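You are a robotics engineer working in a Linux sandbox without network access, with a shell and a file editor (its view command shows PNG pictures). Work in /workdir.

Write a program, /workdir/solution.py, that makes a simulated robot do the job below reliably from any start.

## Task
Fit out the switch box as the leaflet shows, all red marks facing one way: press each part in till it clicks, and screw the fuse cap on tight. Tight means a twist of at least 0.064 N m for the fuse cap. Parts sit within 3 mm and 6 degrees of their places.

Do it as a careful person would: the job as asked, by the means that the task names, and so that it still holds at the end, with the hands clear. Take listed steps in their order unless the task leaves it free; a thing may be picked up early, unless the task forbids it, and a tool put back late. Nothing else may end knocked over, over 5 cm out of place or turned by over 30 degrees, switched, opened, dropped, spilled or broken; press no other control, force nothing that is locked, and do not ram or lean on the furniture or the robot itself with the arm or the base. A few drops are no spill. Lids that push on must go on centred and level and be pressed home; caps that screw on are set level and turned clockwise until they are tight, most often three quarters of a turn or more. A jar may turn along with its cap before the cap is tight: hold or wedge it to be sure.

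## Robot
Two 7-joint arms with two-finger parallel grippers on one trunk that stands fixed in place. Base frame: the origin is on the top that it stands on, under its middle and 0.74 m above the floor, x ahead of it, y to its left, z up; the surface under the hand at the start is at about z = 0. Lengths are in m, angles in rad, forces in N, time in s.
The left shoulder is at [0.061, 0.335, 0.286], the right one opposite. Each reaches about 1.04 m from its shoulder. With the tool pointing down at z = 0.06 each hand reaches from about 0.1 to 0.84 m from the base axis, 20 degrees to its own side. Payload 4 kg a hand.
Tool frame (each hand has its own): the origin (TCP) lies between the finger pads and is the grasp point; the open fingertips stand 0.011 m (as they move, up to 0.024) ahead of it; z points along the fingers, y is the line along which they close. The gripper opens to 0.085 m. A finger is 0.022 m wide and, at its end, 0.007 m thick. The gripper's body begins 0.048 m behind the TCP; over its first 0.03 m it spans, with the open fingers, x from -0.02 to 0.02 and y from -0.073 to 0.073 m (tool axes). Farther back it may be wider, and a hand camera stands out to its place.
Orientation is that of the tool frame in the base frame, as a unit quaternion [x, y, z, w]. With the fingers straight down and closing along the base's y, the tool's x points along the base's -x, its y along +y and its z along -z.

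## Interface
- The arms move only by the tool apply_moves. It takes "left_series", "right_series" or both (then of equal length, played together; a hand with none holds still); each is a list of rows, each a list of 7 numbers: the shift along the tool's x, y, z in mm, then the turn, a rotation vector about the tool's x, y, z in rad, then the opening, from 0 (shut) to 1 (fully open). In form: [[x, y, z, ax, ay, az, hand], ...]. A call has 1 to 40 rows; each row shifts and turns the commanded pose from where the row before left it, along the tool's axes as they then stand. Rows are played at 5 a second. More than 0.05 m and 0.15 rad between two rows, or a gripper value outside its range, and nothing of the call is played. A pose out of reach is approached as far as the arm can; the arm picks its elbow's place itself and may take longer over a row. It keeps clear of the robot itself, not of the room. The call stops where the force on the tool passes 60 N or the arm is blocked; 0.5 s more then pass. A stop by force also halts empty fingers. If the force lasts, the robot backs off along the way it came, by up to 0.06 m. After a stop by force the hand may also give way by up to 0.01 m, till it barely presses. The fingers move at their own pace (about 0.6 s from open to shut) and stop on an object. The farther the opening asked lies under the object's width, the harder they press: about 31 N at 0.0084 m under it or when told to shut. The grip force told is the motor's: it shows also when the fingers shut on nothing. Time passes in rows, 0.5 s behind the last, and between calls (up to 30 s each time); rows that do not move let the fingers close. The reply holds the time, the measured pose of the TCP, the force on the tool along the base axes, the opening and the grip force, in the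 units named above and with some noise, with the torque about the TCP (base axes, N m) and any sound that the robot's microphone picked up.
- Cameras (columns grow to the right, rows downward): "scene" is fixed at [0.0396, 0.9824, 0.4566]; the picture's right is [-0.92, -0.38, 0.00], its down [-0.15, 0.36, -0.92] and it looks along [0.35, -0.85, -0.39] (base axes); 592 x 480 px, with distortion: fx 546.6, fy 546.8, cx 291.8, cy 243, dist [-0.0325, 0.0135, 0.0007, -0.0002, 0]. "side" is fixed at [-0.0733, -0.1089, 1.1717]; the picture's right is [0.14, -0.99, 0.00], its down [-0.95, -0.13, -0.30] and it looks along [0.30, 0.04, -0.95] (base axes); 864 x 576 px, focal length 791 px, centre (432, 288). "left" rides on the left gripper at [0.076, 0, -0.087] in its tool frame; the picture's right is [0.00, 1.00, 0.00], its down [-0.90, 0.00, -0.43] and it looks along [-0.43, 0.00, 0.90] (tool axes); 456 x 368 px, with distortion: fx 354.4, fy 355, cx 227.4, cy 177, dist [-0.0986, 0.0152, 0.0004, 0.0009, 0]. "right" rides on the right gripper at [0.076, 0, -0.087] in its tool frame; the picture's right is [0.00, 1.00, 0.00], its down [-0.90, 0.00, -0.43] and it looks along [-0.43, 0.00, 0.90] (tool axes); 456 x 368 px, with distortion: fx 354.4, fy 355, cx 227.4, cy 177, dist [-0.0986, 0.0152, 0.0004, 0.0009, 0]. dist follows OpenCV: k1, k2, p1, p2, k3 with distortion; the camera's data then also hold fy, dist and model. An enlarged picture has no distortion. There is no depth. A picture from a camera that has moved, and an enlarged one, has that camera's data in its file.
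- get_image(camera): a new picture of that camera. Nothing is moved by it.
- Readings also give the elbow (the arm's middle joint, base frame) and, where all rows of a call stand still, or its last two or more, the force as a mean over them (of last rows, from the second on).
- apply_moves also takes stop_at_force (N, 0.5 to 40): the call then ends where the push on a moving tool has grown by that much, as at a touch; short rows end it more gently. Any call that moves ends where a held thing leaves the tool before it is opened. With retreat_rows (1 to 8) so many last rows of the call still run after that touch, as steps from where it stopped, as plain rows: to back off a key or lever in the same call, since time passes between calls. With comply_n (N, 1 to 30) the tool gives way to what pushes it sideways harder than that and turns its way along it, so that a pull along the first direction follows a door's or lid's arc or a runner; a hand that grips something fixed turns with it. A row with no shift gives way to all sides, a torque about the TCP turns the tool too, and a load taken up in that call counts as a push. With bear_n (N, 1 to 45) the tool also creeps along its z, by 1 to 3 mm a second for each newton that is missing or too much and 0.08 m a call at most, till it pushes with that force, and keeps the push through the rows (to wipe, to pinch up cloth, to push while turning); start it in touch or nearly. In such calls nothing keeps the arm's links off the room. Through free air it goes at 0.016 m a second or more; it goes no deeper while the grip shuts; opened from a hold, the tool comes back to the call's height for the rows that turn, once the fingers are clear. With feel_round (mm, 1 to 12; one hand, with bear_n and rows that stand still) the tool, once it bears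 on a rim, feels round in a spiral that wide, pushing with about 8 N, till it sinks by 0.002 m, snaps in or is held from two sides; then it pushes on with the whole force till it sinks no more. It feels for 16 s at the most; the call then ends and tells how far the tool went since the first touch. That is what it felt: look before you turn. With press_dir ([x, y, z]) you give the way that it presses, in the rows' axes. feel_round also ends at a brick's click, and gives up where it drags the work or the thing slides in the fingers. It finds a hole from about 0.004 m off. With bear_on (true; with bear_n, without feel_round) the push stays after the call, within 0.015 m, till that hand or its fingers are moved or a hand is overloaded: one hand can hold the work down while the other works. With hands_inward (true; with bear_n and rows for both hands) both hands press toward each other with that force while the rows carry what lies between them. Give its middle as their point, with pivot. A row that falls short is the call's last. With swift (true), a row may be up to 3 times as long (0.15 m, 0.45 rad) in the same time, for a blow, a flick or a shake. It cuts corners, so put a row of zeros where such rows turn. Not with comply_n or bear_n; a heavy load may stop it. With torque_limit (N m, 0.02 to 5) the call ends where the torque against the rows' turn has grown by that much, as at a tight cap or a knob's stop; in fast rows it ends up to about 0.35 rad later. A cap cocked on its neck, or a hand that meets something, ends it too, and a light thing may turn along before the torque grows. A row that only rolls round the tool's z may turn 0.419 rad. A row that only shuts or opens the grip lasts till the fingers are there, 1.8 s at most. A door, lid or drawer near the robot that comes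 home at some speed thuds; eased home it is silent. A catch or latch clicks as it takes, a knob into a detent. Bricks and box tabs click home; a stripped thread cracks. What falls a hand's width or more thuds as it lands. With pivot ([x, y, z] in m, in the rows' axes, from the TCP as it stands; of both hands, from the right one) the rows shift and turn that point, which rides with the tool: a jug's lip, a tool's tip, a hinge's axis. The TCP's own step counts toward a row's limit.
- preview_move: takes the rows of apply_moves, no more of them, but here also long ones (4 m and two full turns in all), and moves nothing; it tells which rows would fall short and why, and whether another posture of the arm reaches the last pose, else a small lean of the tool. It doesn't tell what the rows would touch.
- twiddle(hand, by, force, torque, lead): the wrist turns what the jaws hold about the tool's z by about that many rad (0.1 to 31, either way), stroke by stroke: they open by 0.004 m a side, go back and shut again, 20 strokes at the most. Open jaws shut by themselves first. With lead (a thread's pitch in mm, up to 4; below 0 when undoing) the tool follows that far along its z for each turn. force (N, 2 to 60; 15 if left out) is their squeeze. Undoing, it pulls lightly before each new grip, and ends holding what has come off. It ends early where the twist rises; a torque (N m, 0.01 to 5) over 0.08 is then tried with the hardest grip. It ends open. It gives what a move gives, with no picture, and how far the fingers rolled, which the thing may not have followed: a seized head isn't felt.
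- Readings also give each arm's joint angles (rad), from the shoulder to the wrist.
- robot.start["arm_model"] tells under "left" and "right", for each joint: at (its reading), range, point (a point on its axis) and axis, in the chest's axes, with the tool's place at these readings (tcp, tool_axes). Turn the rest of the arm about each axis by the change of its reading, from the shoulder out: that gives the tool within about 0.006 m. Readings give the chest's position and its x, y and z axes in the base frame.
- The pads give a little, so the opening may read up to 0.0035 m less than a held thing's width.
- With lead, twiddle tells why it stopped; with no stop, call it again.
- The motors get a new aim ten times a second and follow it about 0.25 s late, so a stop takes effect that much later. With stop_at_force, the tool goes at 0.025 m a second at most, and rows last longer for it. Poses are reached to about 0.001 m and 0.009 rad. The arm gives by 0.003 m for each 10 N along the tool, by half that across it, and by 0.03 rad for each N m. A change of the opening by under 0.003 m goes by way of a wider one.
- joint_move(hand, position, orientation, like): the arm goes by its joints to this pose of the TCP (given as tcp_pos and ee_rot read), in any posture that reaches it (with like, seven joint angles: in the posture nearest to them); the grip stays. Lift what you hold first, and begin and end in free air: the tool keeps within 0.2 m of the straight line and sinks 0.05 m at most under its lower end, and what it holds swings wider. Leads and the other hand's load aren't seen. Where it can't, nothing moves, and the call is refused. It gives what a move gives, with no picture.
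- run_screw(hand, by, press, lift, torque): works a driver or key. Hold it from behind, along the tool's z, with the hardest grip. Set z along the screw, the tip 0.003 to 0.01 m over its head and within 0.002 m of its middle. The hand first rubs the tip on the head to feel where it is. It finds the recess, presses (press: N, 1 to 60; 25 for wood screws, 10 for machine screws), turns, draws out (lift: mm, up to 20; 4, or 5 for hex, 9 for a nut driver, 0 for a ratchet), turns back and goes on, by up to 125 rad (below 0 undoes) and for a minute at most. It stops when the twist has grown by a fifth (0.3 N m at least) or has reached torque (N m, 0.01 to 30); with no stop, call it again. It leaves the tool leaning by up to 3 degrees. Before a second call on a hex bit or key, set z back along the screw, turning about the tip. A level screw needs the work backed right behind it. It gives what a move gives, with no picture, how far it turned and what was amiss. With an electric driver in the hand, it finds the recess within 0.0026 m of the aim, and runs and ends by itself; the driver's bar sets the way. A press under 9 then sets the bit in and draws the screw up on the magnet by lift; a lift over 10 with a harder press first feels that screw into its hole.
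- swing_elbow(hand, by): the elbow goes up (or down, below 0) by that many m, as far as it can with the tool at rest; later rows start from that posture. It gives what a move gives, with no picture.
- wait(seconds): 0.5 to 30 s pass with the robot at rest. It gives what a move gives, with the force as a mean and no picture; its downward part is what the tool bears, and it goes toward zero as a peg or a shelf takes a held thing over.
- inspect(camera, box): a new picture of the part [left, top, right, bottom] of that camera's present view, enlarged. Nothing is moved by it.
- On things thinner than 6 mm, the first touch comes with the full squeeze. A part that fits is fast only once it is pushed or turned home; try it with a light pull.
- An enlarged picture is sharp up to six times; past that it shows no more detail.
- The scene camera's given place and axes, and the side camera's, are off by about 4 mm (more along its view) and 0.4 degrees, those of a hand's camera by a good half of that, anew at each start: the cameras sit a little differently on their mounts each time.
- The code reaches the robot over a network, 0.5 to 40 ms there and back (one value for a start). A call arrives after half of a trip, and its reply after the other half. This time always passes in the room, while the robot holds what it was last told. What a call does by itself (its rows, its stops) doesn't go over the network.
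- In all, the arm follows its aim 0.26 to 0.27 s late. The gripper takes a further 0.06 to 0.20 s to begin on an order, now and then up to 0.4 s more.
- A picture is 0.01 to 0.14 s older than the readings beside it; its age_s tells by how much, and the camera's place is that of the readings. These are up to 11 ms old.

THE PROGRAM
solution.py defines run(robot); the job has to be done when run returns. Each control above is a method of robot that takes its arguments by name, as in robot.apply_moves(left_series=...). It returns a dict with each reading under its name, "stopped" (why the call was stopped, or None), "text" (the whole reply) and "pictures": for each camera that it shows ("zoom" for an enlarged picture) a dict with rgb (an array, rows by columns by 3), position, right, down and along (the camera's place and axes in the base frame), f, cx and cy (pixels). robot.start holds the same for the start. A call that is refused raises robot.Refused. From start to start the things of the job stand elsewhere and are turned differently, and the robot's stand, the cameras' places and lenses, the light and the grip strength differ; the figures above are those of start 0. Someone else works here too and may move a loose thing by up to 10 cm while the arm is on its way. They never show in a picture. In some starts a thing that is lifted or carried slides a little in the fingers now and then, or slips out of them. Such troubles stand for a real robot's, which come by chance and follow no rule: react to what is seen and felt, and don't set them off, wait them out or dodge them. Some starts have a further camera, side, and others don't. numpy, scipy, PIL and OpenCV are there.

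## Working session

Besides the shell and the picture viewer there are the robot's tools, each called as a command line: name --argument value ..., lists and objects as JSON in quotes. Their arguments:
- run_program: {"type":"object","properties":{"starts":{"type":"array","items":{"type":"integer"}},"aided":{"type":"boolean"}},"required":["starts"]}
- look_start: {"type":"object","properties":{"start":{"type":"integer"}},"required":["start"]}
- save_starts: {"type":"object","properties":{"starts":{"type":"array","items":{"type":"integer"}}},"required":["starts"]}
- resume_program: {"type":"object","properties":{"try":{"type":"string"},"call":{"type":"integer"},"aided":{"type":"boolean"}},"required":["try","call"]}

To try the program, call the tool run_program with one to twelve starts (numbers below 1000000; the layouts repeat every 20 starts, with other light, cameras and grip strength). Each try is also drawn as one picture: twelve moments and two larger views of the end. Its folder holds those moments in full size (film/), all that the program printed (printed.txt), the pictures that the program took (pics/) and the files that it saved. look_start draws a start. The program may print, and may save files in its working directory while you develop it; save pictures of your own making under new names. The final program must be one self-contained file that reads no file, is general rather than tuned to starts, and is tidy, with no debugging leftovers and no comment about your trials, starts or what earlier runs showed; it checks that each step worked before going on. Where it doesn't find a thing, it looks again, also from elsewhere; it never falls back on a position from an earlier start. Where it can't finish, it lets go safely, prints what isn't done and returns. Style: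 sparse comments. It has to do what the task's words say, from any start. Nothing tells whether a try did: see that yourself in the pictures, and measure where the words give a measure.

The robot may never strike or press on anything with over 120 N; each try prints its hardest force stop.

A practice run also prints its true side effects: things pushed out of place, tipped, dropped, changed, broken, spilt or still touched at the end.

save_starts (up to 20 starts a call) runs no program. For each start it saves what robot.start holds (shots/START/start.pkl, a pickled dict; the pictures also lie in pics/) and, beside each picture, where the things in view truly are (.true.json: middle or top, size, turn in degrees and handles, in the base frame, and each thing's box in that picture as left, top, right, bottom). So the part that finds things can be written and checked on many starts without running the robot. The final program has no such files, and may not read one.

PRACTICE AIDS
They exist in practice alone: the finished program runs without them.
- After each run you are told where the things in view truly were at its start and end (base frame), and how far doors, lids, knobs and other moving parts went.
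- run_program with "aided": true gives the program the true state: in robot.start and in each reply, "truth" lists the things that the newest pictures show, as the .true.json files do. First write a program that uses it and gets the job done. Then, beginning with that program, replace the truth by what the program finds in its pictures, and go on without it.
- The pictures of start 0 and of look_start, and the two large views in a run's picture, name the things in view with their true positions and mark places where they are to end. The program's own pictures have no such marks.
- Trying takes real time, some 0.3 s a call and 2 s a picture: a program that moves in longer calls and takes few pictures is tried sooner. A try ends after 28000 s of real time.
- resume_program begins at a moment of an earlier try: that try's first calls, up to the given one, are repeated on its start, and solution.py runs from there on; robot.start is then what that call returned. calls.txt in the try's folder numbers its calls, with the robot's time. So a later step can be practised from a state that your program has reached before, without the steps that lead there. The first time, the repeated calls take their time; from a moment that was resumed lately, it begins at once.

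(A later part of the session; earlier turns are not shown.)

```bash
cd /workdir && wc -l src/*.py && cat my/mk.sh && cat src/geom.py
```

```text
  106 src/arm.py
  150 src/find.py
  349 src/geom.py
   27 src/hand.py
  274 src/job.py
   56 src/kin.py
   69 src/parts.py
  119 src/plan.py
  130 src/room.py
  243 src/scout.py
  124 src/see.py
 1647 total
#!/bin/bash
# mk.sh [dev] [out]: builds solution.py
cd /workdir; python3 - "$@" <<'P'
import re,sys
parts=[re.sub(r'(?m)^from (geom|kin|parts|find|hand|see|arm|room|plan|scout) import \*\n','',open(f'src/{m}.py').read()).strip('\n') for m in 'geom parts find hand see kin arm room plan scout job'.split()]
s='\n\n\n'.join(parts)+'\n'
if sys.argv[1:2]==['dev']: s+=open('my/devtail.py').read()
open(sys.argv[2] if sys.argv[2:] else 'solution.py','w').write(s)
P
import copy
import functools
import itertools

import cv2
import numpy as np
from scipy.spatial import ConvexHull, cKDTree
from scipy.spatial.transform import Rotation as Rot

MM = 0.001
X, Y, Z = np.eye(3)

# Mean and spread of log brightness, log red/blue and log green/magenta on faces that look up.
PAINTS = {
    'wood': (4.55, 0.57, 0.02, 0.45, 0.11, 0.025),
    'blue': (4.45, -0.53, -0.06, 0.45, 0.14, 0.025),
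    'white': (5.35, 0.03, 0.01, 0.22, 0.07, 0.025),
    'cream': (5.3, 0.25, 0.075, 0.22, 0.07, 0.025),
    'grey': (4.95, -0.05, 0, 0.24, 0.07, 0.025),
    'lead': (4.7, -0.03, 0, 0.3, 0.07, 0.025),
    'steel': (4.9, 0, 0, 0.4, 0.09, 0.025),
    'black': (3.8, -0.02, 0, 0.5, 0.16, 0.03),
    'hole': (3.5, 0.1, 0.03, 0.55, 0.35, 0.08),
    'red': (4.6, 1.0, -0.45, 0.35, 0.42, 0.15),
    'green': (4.5, -0.2, 0.7, 0.35, 0.15, 0.2),
    'yellow': (4.65, 1.25, 0.48, 0.3, 0.25, 0.12),
    'brass': (4.6, 0.9, 0.25, 0.6, 0.3, 0.1),
    'brown': (4.45, 0.62, -0.05, 0.3, 0.2, 0.025),
    'slate': (4.62, -0.21, 0.01, 0.27, 0.08, 0.02),
    'unknown': (0, 0, 0, 0.1, 0.1, 0.1),
}

PAINT = {name: 2 * i for i, name in enumerate(PAINTS)}


def colour_table():
    """For each colour, how surely it is each paint, on a flat and on a steep face, and not the table or a tray."""
    rgb = np.indices((64,) * 3, np.float32).reshape(3, -1).T * 4 + 2
    tone = np.log(rgb + 12) @ np.float32([[1 / 3, 1, -0.5], [1 / 3, 0, 1], [1 / 3, -1, -0.5]])
    near = np.stack([np.exp(-0.5 * np.square((tone - model[:3] * (1 - steep * np.float32([0.14, 0.3, 0.3])))
                                             / np.hypot(model[3:], steep * np.float32([0.25, 0.3, 0.04]))).sum(1))
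                     for model in np.float32(list(PAINTS.values())) for steep in (0, 1)], 1)
    ground = near[:, [PAINT['wood']]] + near[:, [PAINT['blue']]]
    return near / (near + 0.03 + ground * (np.arange(near.shape[1]) > 3))


LIKENESS = colour_table()


def unit(v):
    return v / (np.linalg.norm(v, axis=-1, keepdims=True) + 1e-12)


def rot(axis, angle):
    return Rot.from_rotvec(np.multiply.outer(angle, axis)).as_matrix()


def rotvec(R):
    return Rot.from_matrix(R).as_rotvec()


def pose(R=None, p=(0, 0, 0)):
    T = np.eye(4)
    T[:3, 3] = p
    if R is not None:
        T[:3, :3] = R
    return T


def inv(T):
    return np.linalg.inv(T)


def apply(T, P):
    return P @ T[:3, :3].T + T[:3, 3]


def shifted(T, d):
    return pose(T[:3, :3], T[:3, 3] + d)


def ring(r, n=24):
    a = np.arange(n) * 2 * np.pi / n
    return r * np.c_[np.cos(a), np.sin(a)]


def rect(w, l):
    return np.array([[w, l], [-w, l], [-w, -l], [w, -l]]) / 2


def level(outline, z, at=(0, 0)):
    return np.c_[outline + at, np.full(len(outline), z)]


def block(w, l, z0, z1, at=(0, 0), r=0):
    if not r:
        return np.r_[level(rect(w, l), z0, at), level(rect(w, l), z1, at)]
    ball = np.concatenate([level(ring(r * np.cos(a), 12), r * np.sin(a)) for a in np.radians(np.arange(-90, 91, 30))])
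    return (block(w - 2 * r, l - 2 * r, z0 + r, z1 - r, at)[:, None] + ball).reshape(-1, 3)


def lathe(*profile, at=(0, 0), n=24):
    return np.concatenate([level(ring(r, n), z, at) for r, z in profile])


class Shape:
    """Convex solids and flat marks, given in mm as (points, paint), sampled along edges and faces."""

    def __init__(self, solids, marks=(), step=1.0, symmetry=1):
        self.solids, self.marks, self.symmetry = list(solids), list(marks), symmetry
        edges, faces, planes = [], [], []
        rng = np.random.default_rng(0)

        def add_edge(a, b, left, right, crease):
            n = max(1, round(np.linalg.norm(b - a) / step))
            points = a + np.outer((np.arange(n) + 0.5) / n, b - a)
            edges.append(np.c_[points, np.tile([*unit(b - a), *left, *right, crease, np.linalg.norm(b - a) / n], (n, 1))])

        for points, paint in solids:
            hull = ConvexHull(points)
            normal = hull.equations[:, :3]
            planes.append(np.unique(hull.equations.round(6), axis=0) * [1, 1, 1, MM])
            bend = np.einsum('nd,nkd->nk', normal, normal[hull.neighbors])
            for i, k in np.argwhere((bend < 0.9999) & (hull.neighbors > np.arange(len(bend))[:, None])):
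                add_edge(*points[np.delete(hull.simplices[i], k)], normal[i], normal[hull.neighbors[i, k]], bend[i, k] < 0.6)
            tri = points[hull.simplices]
            area = np.linalg.norm(np.cross(tri[:, 1] - tri[:, 0], tri[:, 2] - tri[:, 0]), axis=1) / 2
            n = int(area.sum() / (3 * step) ** 2) + 1
            pick = np.searchsorted(np.cumsum(area), (np.arange(n) + 0.5) / n * area.sum())
            spots = np.einsum('nk,nkd->nd', rng.dirichlet([1, 1, 1], n), tri[pick])
            faces.append(np.c_[spots, normal[pick], np.tile([area.sum() / n, PAINT[paint]], (n, 1))])
        faces = np.concatenate(faces)
        for outline, paint in marks:
            ahead, middle = np.roll(outline, -1, axis=0), outline.mean(0)
            up = np.cross(outline - middle, ahead - middle).sum(0) / 2
            area, up = np.linalg.norm(up), unit(up)
            for a, b in zip(outline, ahead):
                add_edge(a, b, up, up, True)
            faces = faces[(np.abs((faces[:, :3] - middle) @ up) > 0.6)
                          | (np.cross(ahead - outline, faces[:, None, :3] - outline) @ up < 0).any(1)]
            spots = np.concatenate([middle + k * (outline[::len(outline) // 4] - middle) for k in (0.25, 0.55)]) + 0.3 * up
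            weight = max(area, min(4 * area, 200)) / len(spots)
            faces = np.r_[faces, np.c_[spots, np.tile([*up, weight, PAINT[paint]], (len(spots), 1))]]
        edges = np.concatenate(edges)
        self.point, self.tangent, self.side = edges[:, :3] * MM, edges[:, 3:6], edges[:, 6:12].reshape(-1, 2, 3)
        self.crease, self.length = edges[:, 12] > 0, edges[:, 13]
        self.spot, self.normal, self.area, self.paint = faces[:, :3] * MM, faces[:, 3:6], faces[:, 6], faces[:, 7].astype(int)
        self.planes, self.first = np.concatenate(planes), np.cumsum([0] + [len(p) for p in planes[:-1]])
        corners = np.concatenate([s[0] for s in solids]) * MM
        self.corners = corners[ConvexHull(corners).vertices]
        self.middle = (corners.min(0) + corners.max(0)) / 2
        self.radius = np.linalg.norm(self.corners - self.middle, axis=1).max()
        cloud = np.r_[corners, self.point, self.spot]
        self.cloud = cloud[np.unique((cloud / (3 * step * MM)).round(), axis=0, return_index=True)[1]]
        self.templates = {}

    def hides(self, P, eye, margin=-0.15 * MM):
        d = P @ self.planes[:, :3].T + self.planes[:, 3] - margin
        rate = self.planes[:, :3] @ eye + self.planes[:, 3] - margin - d
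        t = -d / np.where(np.abs(rate) < 1e-9, 1e-9, rate)
        enter = np.maximum.reduceat(np.where(rate <= -1e-9, t, 0), self.first, axis=1)
        leave = np.minimum.reduceat(np.where(rate <= -1e-9, 1, t), self.first, axis=1)
        return (np.maximum(enter, 0) < np.minimum(leave, 1)).any(1)

    def distance(self, P):
        return np.maximum.reduceat(P @ self.planes[:, :3].T + self.planes[:, 3], self.first, axis=1).min(1)

    def edges_seen(self, eye):
        facing = np.einsum('nkd,nd->nk', self.side, unit(eye - self.point))
        front = (facing > 0).sum(1)
        i = np.flatnonzero((front == 1) | (front == 2) & self.crease & (facing.min(1) > 0.08))
        return i[~self.hides(self.point[i], eye)]

    def spots_seen(self, eye):
        facing = np.einsum('nd,nd->n', self.normal, unit(eye - self.spot))
        i = np.flatnonzero(facing > 0.15)
        i = i[~self.hides(self.spot[i], eye)]
        return i, self.area[i] * facing[i]


class View:
    """One undistorted picture with the pose of its camera."""

    def __init__(self, picture, mount=np.eye(4)):
        axes = Rot.from_matrix(np.c_[picture['right'], picture['down'], picture['along']]).as_matrix()
        self.given = pose(axes, picture['position'])
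        self.T = self.given @ mount
        self.f, self.centre = picture['f'], np.array([picture['cx'], picture['cy']]) - 0.5
        self.rgb = cv2.GaussianBlur(picture['rgb'].astype(np.float32), (0, 0), 0.8)
        self.size = np.array(self.rgb.shape[1::-1])
        self.colour = (self.rgb.astype(np.int32) >> 2) @ np.int32([4096, 64, 1])
        self.open = np.ones(self.rgb.shape[:2], np.uint8)
        self.blockers, self.maps = [], []

    @property
    def eye(self):
        return self.T[:3, 3]

    def project(self, P):
        c = (P - self.eye) @ self.T[:3, :3]
        return c[..., :2] / np.maximum(c[..., 2:], 1e-3) * self.f + self.centre

    def ground(self, uv, z):
        d = np.concatenate([(uv - self.centre) / self.f, np.ones_like(uv[..., :1])], -1) @ self.T[:3, :3].T
        return self.eye + d * (z - self.eye[2]) / np.minimum(d[..., 2:], -1e-3)

    def scale(self, p):
        return self.f / ((p - self.eye) @ self.T[:3, 2])

    def shows(self, P, border=3):
        uv, rays = self.project(P), unit(P - self.eye)
        ok = ((uv > border) & (uv < self.size - 1 - border)).all(1)
        for shape, T, margin in self.blockers:
            middle = apply(T, shape.middle)
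            near = ok & (np.linalg.norm(np.cross(rays, middle - self.eye), axis=1) < shape.radius + margin)
            if near.any():
                ok[near] = ~shape.hides(apply(inv(T), P[near]), apply(inv(T), self.eye), margin)
        return ok

    def outline(self, shape, T):
        """Indices, places, pixels and pixel normals of the shape's visible edge samples."""
        i = shape.edges_seen(apply(inv(T), self.eye))
        i = i[self.shows(apply(T, shape.point[i]))]
        P = apply(T, shape.point[i])
        uv = self.project(P)
        t = self.project(P + 1e-4 * shape.tangent[i] @ T[:3, :3].T) - uv
        seen = np.linalg.norm(t, axis=1) / (1e-4 * self.scale(P)) * shape.length[i]
        return i, P, uv, unit(t[:, ::-1] * [1, -1]), seen

    def cover(self, shape, T, grow=0):
        mask = np.zeros_like(self.open)
        for points, _ in shape.solids:
            uv = self.project(apply(T, points * MM)).clip(-5000, 5000).round().astype(np.int32)
            cv2.fillConvexPoly(mask, cv2.convexHull(uv), 1)
        return cv2.dilate(mask, np.ones((2 * grow + 1,) * 2)) > 0

    def without(self, shape, T):
        view = copy.copy(self)
        view.open, view.blockers, view.maps = self.open * ~self.cover(shape, T, int(self.f / 150)), self.blockers + [(shape, T, 0)], []
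        return view

    def pick(self, image, P):
        u, v = np.moveaxis(np.clip(self.project(P) + 1.5, 0, self.size + 1).astype(int), -1, 0)
        return np.pad(image, 1)[v, u]

    def evidence(self, blur):
        """Maps for and against edges by direction and paints by slope, spread by about blur, and their scale."""
        if not self.maps:
            dx, dy = (cv2.Sobel(self.rgb, -1, 1 - a, a) / 4 for a in (0, 1))
            xx, yy, xy = (dx * dx).sum(2), (dy * dy).sum(2), (dx * dy).sum(2)
            strength = np.clip((np.sqrt(xx + yy) / (np.linalg.norm(self.rgb, axis=2) + 40) - 0.025) / 0.1, 0, 1)
            turn = np.arctan2(2 * xy, xx - yy)[..., None] - np.arange(8, dtype=np.float32) * np.pi / 4
            m = np.dstack([strength[..., None] * np.maximum(np.cos(turn), 0) ** 2, LIKENESS[self.colour]])
            m = (m - 0.35) * self.open[..., None]
            for _ in range(4):
                self.maps.append(np.pad(cv2.GaussianBlur(m, (3, 3), 0.6), ((1, 1), (1, 1), (0, 0))))
                m[..., :8] = cv2.dilate(m[..., :8].copy(), np.ones((3, 3)))
                m = cv2.resize(m, None, fx=0.5, fy=0.5)
        k = int(np.clip(round(np.log2(0.5 * blur * self.f / self.eye[2])), 0, 3))
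        return self.maps[k], 0.5 ** k


def sample(image, uv):
    uv = uv.astype(np.float32)
    return cv2.remap(image, uv[..., 0], uv[..., 1], cv2.INTER_LINEAR, borderMode=cv2.BORDER_REPLICATE)


def find_edges(view, uv, normal, reach):
    """Offset in pixels to the likeliest edge along each normal, and its contrast."""
    n = int(reach) + 3
    steps = np.arange(-n - 1, n + 2)
    line = uv[:, None] + steps[:, None] * normal[:, None]
    aside = 1.2 * normal[:, None, ::-1] * [1, -1]
    profile = (sample(view.rgb, line) + sample(view.rgb, line + aside) + sample(view.rgb, line - aside)) / 3
    slope = np.linalg.norm(profile[:, 2:] - profile[:, :-2], axis=2)
    contrast = slope / (np.linalg.norm(profile[:, 1:-1], axis=2) + 40)
    a, b, c = slope[:, :-2], slope[:, 1:-1], slope[:, 2:]
    worth = np.where((b >= a) & (b > c), np.sqrt(np.minimum(contrast[:, 1:-1], 0.25)), 0)
    k = np.argmax(worth * np.exp(-(steps[2:-2] / reach) ** 2), axis=1)
    rows = np.arange(len(uv))
    a, b, c = a[rows, k], b[rows, k], c[rows, k]
    return steps[2:-2][k] + (a - c) / np.minimum(2 * (a - 2 * b + c), -1e-6), worth[rows, k] ** 2


def edge_terms(view, shape, T, reach):
    """Edge misses in m, their weights, and their slopes by a shift and a turn of the shape about its middle."""
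    i, P, uv, normal, seen = view.outline(shape, T)
    if not len(i):
        return i, P, np.zeros((0, 3)), np.zeros(0), np.zeros(0), seen
    scale = view.scale(P)
    miss, contrast = find_edges(view, uv, normal, max(reach * scale.mean(), 1.5))
    pull = np.c_[normal, -np.einsum('nd,nd->n', normal, uv - view.centre) / view.f] @ view.T[:3, :3].T
    return i, P, pull, miss / scale, np.clip((contrast - 0.012) / 0.04, 0, 1), seen


def nudge(T, d, about):
    R = Rot.from_rotvec(d[3:]).as_matrix()
    return pose(R, about + d[:3] - R @ about) @ T


def refine(shape, views, T, slack, reaches=(3, 2, 1.2, 0.7, 0.5), axes=np.eye(3)):
    """Fits the pose to the pictures' edges; slack is the leeway for shifts and turns along the given axes."""
    start, frame = T, np.kron(np.eye(2), axes)
    prior = frame @ np.diag(1 / np.square(slack)) @ frame.T
    for reach in np.array(reaches) * MM:
        middle = apply(T, shape.middle)
        _, P, pull, miss, sure, seen = (np.concatenate(v) for v in zip(*(edge_terms(v, shape, T, reach) for v in views)))
        J = np.c_[pull, np.cross(P - middle, pull)]
        off = np.r_[middle - apply(start, shape.middle), rotvec(T[:3, :3] @ start[:3, :3].T)]
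        d = np.zeros(6)
        for width in (1, 0.5, 0.35):
            w = sure * seen / (1 + ((miss - J @ d) / (width * reach)) ** 2) ** 2 / (1.5 * reach) ** 2
            d = np.linalg.solve(J.T * w @ J + prior, J.T * w @ miss - prior @ off)
        T = nudge(T, d, middle)
    return T


def support(shape, views, T, within=0.6 * MM):
    """Share of the visible outline that lies on edges in the pictures, and the visible length in mm."""
    found = total = 0
    for view in views:
        i, P, _, miss, sure, seen = edge_terms(view, shape, T, within)
        if len(i):
            found += (sure * seen)[np.abs(miss) < max(within, 1 / view.scale(P).mean())].sum()
            total += seen.sum()
    return found / max(total, 1), total


def calibrate(shape, views, T, slack):
    """Fits the camera's place on its mount together with the pose of one thing seen from several sides."""
    mount, prior = np.eye(4), np.diag(1 / np.square([*slack, 0.004, 0.004, 0.004, 0.007, 0.007, 0.007]))
    off = np.zeros(12)
    for reach in np.array([5, 4, 3, 2, 1.5, 1, 0.7, 0.7]) * MM:
        middle, rows = apply(T, shape.middle), []
        for view in views:
            view.T = view.given @ mount
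            _, P, pull, miss, sure, seen = edge_terms(view, shape, T, reach)
            R = view.T[:3, :3]
            rows.append((np.c_[pull, np.cross(P - middle, pull), -pull @ R, -np.cross(P - view.eye, pull) @ R], miss, sure * seen))
        J, miss, sure = (np.concatenate(v) for v in zip(*rows))
        d = np.zeros(12)
        for width in (1, 0.5, 0.35):
            w = sure / (1 + ((miss - J @ d) / (width * reach)) ** 2) ** 2 / (1.5 * reach) ** 2
            d = np.linalg.solve(J.T * w @ J + prior, J.T * w @ miss - prior @ off)
        off += d
        T, mount = nudge(T, d[:6], middle), mount @ nudge(np.eye(4), d[6:], np.zeros(3))
    for view in views:
        view.T = view.given @ mount
    return T, mount
```

```bash
cd /workdir && cat src/parts.py src/find.py src/hand.py
```

```text
from geom import *

SLOT_X, SLOT_Y = (-62.5, -37.5, 0, 50), (42.5, -42.5)
FUSE_STAND = np.array([61, -95, 0])
THREE_PINS, TWO_PINS = ((3.9, (0, 11.1)), (2.9, (9.55, -11.1)), (2.9, (-9.55, -11.1))), ((2.9, (9.55, 0)), (2.9, (-9.55, 0)))


def module(width, paint):
    return [(block(width, 45, 18.2, 30), paint), (block(width - 4.4, 40, 0, 18.2), 'black')]


def holes(pattern, z):
    return [(level(ring(r, 16), z, at), 'hole') for r, at in pattern]


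def pins(pattern, z):
    return [(lathe((r - 0.4, 0), (r - 0.4, z), at=at, n=12), 'brass') for r, at in pattern]


def switch(width):
    rocker, mark = block(width - 5, 36, 30, 31), level(rect(10, 6), 0, (0, 12))
    rocker[4:, 2], mark[:, 2] = 32.6 + 0.075 * rocker[4:, 1], 32.7 + 0.075 * mark[:, 1]
    return Shape(module(width, 'white') + [(rocker, 'white')], [(mark, 'red')])


def dial():
    dots = [(level(ring(1.15, 8), 30, (19.7 * np.sin(a), 19.7 * np.cos(a))), 'black') for a in np.arange(1, 6) * np.pi / 3.5]
    return Shape(module(49.2, 'white') + [(lathe((3, 30), (3, 41)), 'steel')], dots + [(level(ring(1.9, 12), 30, (0, 19.8)), 'red')])


def rack():
    solids = [(block(7, 154, 0, 7, (x, 57)), 'grey') for x in (-102, 18)] + [(lathe((9.1, 0), (9.1, 12.2), at=FUSE_STAND[:2]), 'black')]
    stands = ((-92, THREE_PINS), (-7, TWO_PINS))
    return Shape(solids + [(block(49.6, 47.6, 0, 19.3, (x, -95)), 'grey') for x, _ in stands],
                 [(outline + [x, -95, 0], paint) for x, pattern in stands for outline, paint in holes(pattern, 19.3)], 1.5)


def leaflet():
    sheet, prop = (np.array([(x, y, z) for x in (-w, w) for y, z in side])
                   for w, side in ((210, ((0, 0), (2, 0), (191, 265), (193, 265))), (208, ((4, 0), (193, 0), (193, 260)))))
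    return Shape([(sheet, 'white'), (prop, 'unknown')], step=4)


SHAPES = {
    'box': Shape([(block(199, 159, 0, 42), 'slate'), (block(14, 15, 14, 28, (0, 87)), 'black')],
                 [(level(rect(46.3 if x >= 0 else 21.3, 41), 42, (x, y)), 'black') for x in SLOT_X for y in SLOT_Y], 2.5),
    'pilot lamp': Shape(module(24.2, 'white') + [(block(15.7, 29.8, 30, 33), 'red')], symmetry=2),
    'narrow switch': switch(24.2),
    'wide switch': switch(49.2),
    'three-pin socket': Shape(module(49.3, 'cream'), holes(THREE_PINS, 30)),
    'two-pin socket': Shape(module(49.3, 'grey'), holes(TWO_PINS, 30), symmetry=2),
    'fan regulator': dial(),
    'fuse holder': Shape(module(24.0, 'black') + [(lathe((6.7, 30), (6.7, 36)), 'brass')], holes([(4.4, (0, 0))], 36), symmetry=2),
    'frame': Shape([(block(163, 5.7, 0, 10, (0, y)), 'brown') for y in (-26.7, 26.7)]
                   + [(block(5.7, 54, 0, 9.8, (x, 0)), 'brown') for x in (-78.65, 78.65)], step=1.5, symmetry=2),
    'fuse': Shape([(lathe((3.05, 0), (3.05, 31.7), n=16), 'steel')], symmetry=12),
    'knob': Shape([(lathe((14.9, 0), (14.9, 12), (14.3, 15.3), (13.3, 16.5), n=32), 'lead')], [(level(rect(3, 10.7), 16.9, (0, 6.7)), 'red')]),
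    'fuse cap': Shape([(lathe((11, 0), (11, 18.5), (9, 20), n=32), 'black')], [(level(ring(6.1, 16), 20), 'yellow')], symmetry=12),
    'adaptor': Shape([(block(39.8, 41.8, 16.5, 48, r=2.6), 'white')] + pins(THREE_PINS, 16.5), holes(THREE_PINS, 48)),
    'night lamp': Shape([(block(40, 33.8, 16, 36, r=2.6), 'white'), (lathe((14, 36), (15.2, 47), (12.6, 55.6), (6.6, 61)), 'green')]
                        + pins(TWO_PINS, 16), symmetry=2),
    'tray': Shape([(block(292, 302, 0, 4), 'blue')] + [(block(290, 9, 0, 16, (0, y)), 'blue') for y in (-155.5, 155.5)]
                  + [(block(9, 300, 0, 16, (x, 0)), 'blue') for x in (-150.5, 150.5)], step=2.5, symmetry=2),
    'rack': rack(),
    'leaflet': leaflet(),
    'trunk': Shape([(points, 'unknown') for points in (lathe((51, 0), (51, 46)), lathe((40, 46), (40, 92)), block(190, 60, 90, 112, (-23, 0)),
                    np.r_[level(ring(19, 12), 110, (-8, 0)), level(ring(19, 12), 800, (-215, 0))])], step=3),
    'arm base': Shape([(lathe((52, 0), (56, 340), n=12), 'unknown')], step=3),
}
from parts import *

_k = np.arange(120) + 0.5
DIRECTIONS = np.c_[np.sqrt(1 - (1 - _k / 60) ** 2)[:, None] * np.c_[np.cos(2.39996 * _k), np.sin(2.39996 * _k)], 1 - _k / 60]
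SPOTS, EDGES, EDGE_WIDTH = 50, 70, 5


def spread(weights, n):
    return np.searchsorted(np.cumsum(weights), (np.arange(n) + 0.5) / n * weights.sum())


def template(shape, k):
    """Rows of point, normal or tangent, paint and weight for the shape as seen from direction k."""
    if k not in shape.templates:
        eye = shape.middle + 0.5 * DIRECTIONS[k]
        (i, area), j = shape.spots_seen(eye), shape.edges_seen(eye)
        length = shape.length[j] * np.linalg.norm(np.cross(shape.tangent[j], DIRECTIONS[k]), axis=1)
        i, j = i[spread(area, SPOTS)], j[spread(length, EDGES)]
        shape.templates[k] = np.r_[
            np.c_[shape.spot[i], shape.normal[i], shape.paint[i], np.full(SPOTS, area.sum() / SPOTS)],
            np.c_[shape.point[j], shape.tangent[j], np.zeros(EDGES), np.full(EDGES, EDGE_WIDTH * length.sum() / EDGES)]].astype(np.float32)
    return shape.templates[k]


def rate(shape, view, T, blur):
    """Evidence in mm2 for each of the poses T."""
    maps, shrink = view.evidence(blur)
    C = (inv(view.T) @ T).astype(np.float32)
    bins = np.argmax(-np.einsum('nab,na->nb', C[:, :3, :3], C[:, :3, 3] + C[:, :3, :3] @ shape.middle) @ DIRECTIONS.T, axis=1)
    score = np.zeros(len(T))
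    for k in np.unique(bins):
        rows, n = template(shape, k), np.flatnonzero(bins == k)
        R = C[n, :3, :3]
        P = R @ rows[:, :3].T + C[n, :3, 3:]
        xy = P[:, :2] / np.maximum(P[:, 2:], 0.01)
        t = R @ rows[SPOTS:, 3:6].T
        t = t[:, :2] - xy[:, :, SPOTS:] * t[:, 2:]
        layer = np.c_[8 + rows[:SPOTS, 6].astype(int) + (T[n, 2, :3] @ rows[:SPOTS, 3:6].T < 0.5),
                      (np.arctan2(t[:, 1], t[:, 0]) * (8 / np.pi) + 12.5).astype(int) % 8]
        u, v = (np.clip((xy[:, a] * view.f + view.centre[a] + 0.5) * shrink + 1, 0, maps.shape[1 - a] - 1).astype(int) for a in (0, 1))
        score[n] = maps[v, u, layer] @ rows[:, 7]
    return score


def distinct(shape, T, score, count):
    x = T[:, :3, 0]
    side = {1: x, 2: 0.5 * (x[:, :, None] * x[:, None]).reshape(-1, 9)}.get(shape.symmetry, x[:, :0])
    key = np.c_[(T[:, :3, :3] @ shape.middle + T[:, :3, 3]) / shape.radius, T[:, :3, 2], side]
    score, kept = score.copy(), []
    while len(kept) < count and score.max() > -np.inf:
        kept.append(np.argmax(score))
        score[np.linalg.norm(key - key[kept[-1]], axis=1) < 0.6] = -np.inf
    return T[kept]


def search(shape, views, T, step, upright, count=6):
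    """The best few poses near the given ones, which lie about a step apart."""
    rng = np.random.default_rng(0)
    score = sum(rate(shape, v, T, step) for v in views)
    T = distinct(shape, T, score, count)
    n = 50 if upright else 150
    while step > 1.2 * MM:
        turn = rng.normal(0, min(step / shape.radius, 0.25) * 0.8, (len(T), n, 3)) * (Z if upright else 1)
        shift = rng.normal(0, step * 0.6, (len(T), n, 3)) * (X + Y)
        turn[:, 0] = shift[:, 0] = 0
        tries = np.repeat(T[:, None], n, 1)
        tries[..., :3, :3] = Rot.from_rotvec(turn.reshape(-1, 3)).as_matrix().reshape(len(T), n, 3, 3) @ T[:, None, :3, :3]
        tries[..., :3, 3] += shift + (T[:, None, :3, :3] - tries[..., :3, :3]) @ shape.middle
        step *= 0.7
        score = sum(rate(shape, v, tries.reshape(-1, 4, 4), step) for v in views).reshape(len(T), n)
        T = tries[np.arange(len(T)), score.argmax(1)]
    order = np.argsort(-score.max(1))
    return T[order], score.max(1)[order]


def turns(shape, step, upright):
    """Orientations that move the shape's far corners by about a step from one to the next."""
    n = int(np.clip(np.pi * shape.radius / step, 12, 40)) // 4 * 4
    if upright:
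        return rot(Z, np.arange(max(n // shape.symmetry, 1)) * 2 * np.pi / n)
    spins = rot(Z, np.arange(12 // shape.symmetry) * np.pi / 6)
    ups = DIRECTIONS[::3] * [1, 1, 1]
    leans = Rot.from_rotvec(unit(np.cross(Z, ups)) * np.arccos(ups[:, 2:])).as_matrix()
    return (leans[:, None] @ spins).reshape(-1, 3, 3)


def resting(shape, R, places):
    """Poses with each orientation, resting at each place."""
    T = np.tile(np.eye(4), (len(R), len(places), 1, 1))
    T[..., :3, :3] = R[:, None]
    T[..., :3, 3] = places - np.c_[(R @ shape.middle)[:, :2], (R[:, 2] @ shape.corners.T).min(1)][:, None]
    return T.reshape(-1, 4, 4)


def verdict(shape, views, T):
    """How well the pictures bear out outline and paint, from 0 to 1; the area seen in mm2; and its share of the whole."""
    edges, length = support(shape, views, T)
    good = total = whole = 0
    for view in views:
        i, area = shape.spots_seen(apply(inv(T), view.eye))
        P = apply(T, shape.spot[i])
        steep = shape.normal[i] @ T[2, :3] < 0.5
        area = area * np.where(steep, 0.5, 1)
        whole, area = whole + area.sum(), area * view.shows(P)
        good, total = good + LIKENESS[view.pick(view.colour, P), shape.paint[i] + steep] @ area, total + area.sum()
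    return (edges + good / max(total, 1)) / 2, total + EDGE_WIDTH * length, total / max(whole, 1)


CELL = 0.004
GROUND = np.dstack(np.meshgrid(np.arange(-0.2, 1, CELL), np.arange(-1.1, 1.1, CELL), 0, indexing='ij')).reshape(300, -1, 3)
FLAT = (0.01, 0.01, 1e-4, 1e-4, 1e-4, 0.1)
BOX_SEEN = 0.45


def chart(views, paint, z=0):
    """For each view and ground cell: 1 where that paint shows at height z, -1 where another does, else 0."""
    return np.array([v.pick(np.where(LIKENESS[v.colour, PAINT[paint]] > 0.5, 1, -1) * v.open, GROUND + z * Z) for v in views])


def patches(mask, least):
    mask = cv2.morphologyEx(np.uint8(mask), cv2.MORPH_OPEN, np.ones((3, 3)))
    _, label, stats, _ = cv2.connectedComponentsWithStats(mask)
    return [GROUND[label == k] for k in 1 + np.argsort(-stats[1:, 4]) if stats[k, 4] * CELL ** 2 > least]


def find_table(views):
    top = (chart(views, 'wood') > 0).any(0) | (chart(views, 'blue') > 0).any(0)
    cells = patches(top, 0)[0][:, :2]
    return np.percentile(cells, [0.1, 99.9], axis=0), top


def find_leaflet(views, table, top):
    inside = ((GROUND[..., :2] > table[0]) & (GROUND[..., :2] < table[1])).all(2)
    vote = np.where(top, -2, (chart(views, 'white') > 0).any(0) * inside).astype(np.float32)
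    behind, ahead = (cv2.boxFilter(vote, -1, (round(0.42 / CELL), 10), anchor=(52, k)) for k in (0, 9))
    T = pose(rot(Z, -np.pi / 2), GROUND.reshape(-1, 3)[np.argmax(behind - 0.2 * np.maximum(ahead, -1))])
    return refine(SHAPES['leaflet'], views, T, (0.01, 0.02, 1e-4, 1e-4, 1e-4, 0.03), (12, 8, 5, 3))


def find_trays(views):
    for cells in patches(chart(views, 'blue', 0.014).sum(0) > 0, 0.04):
        centre, size, angle = cv2.minAreaRect(np.float32(cells[:, :2]))
        R = rot(Z, np.radians(angle + 90 * (size[0] > size[1])))
        yield refine(SHAPES['tray'], views, pose(R, [*centre, 0]), FLAT, (3, 2))


def find_box(shape, views, places):
    T = search(shape, views, resting(shape, turns(shape, 0.02, True), places), 0.02, True)[0][0]
    T = [refine(shape, views, T @ pose(R), FLAT, (5, 3, 2, 1)) for R in rot(Z, np.array([0, np.pi]))]
    return max(T, key=lambda T: verdict(shape, views, T)[0])
from find import *

DOWN = np.diag([-1.0, 1, -1])
WIDEST = 0.085


def tip(gap):
    """How far the fingertips stand ahead of the TCP."""
    return np.sqrt(0.05715 ** 2 - (gap / 2 - 0.0049) ** 2) - 0.0325


@functools.lru_cache(None)
def gripper_mm(gap, whole):
    g, t = gap / 2, tip(gap * MM) / MM
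    link = ((g + 2, t - 37.5), (g + 15, t - 32), (g + 32, t - 46), (61 + g / 4, -62), (61 + g / 4, -88), (10, -88), (10, -50))
    finger = [block(22, 6.5, t - 37.5, t, (0, g + 3.25)), block(14, 7, t - 37.5, t - 6.5, (0, g + 10)),
              np.array([(x, y, z) for x in (-18, 18) for y, z in link])]
    body = [block(42, 84, -105, -48), lathe((39, -140), (39, -100), n=12), lathe((48, -250), (48, -140), n=12),
            block(24, 34, -125, -83, (-45, 0)), block(66, 28, -122, -83, (66, 0)), block(44, 86, -170, -136, (56, 0))]
    shape = Shape([(s, 'black') for s in finger + [s * [1, -1, 1] for s in finger] + body * whole], step=10)
    rims = np.array([(x, side * (g + y), t) for x in (-11, -5.5, 0, 5.5, 11) for y in (0, 6.5) for side in (-1, 1)])
    shape.cloud = np.r_[rims * MM, shape.corners, shape.cloud]
    return shape


def gripper(gap, whole=True):
    return gripper_mm(int(round(gap / MM)), whole)
```

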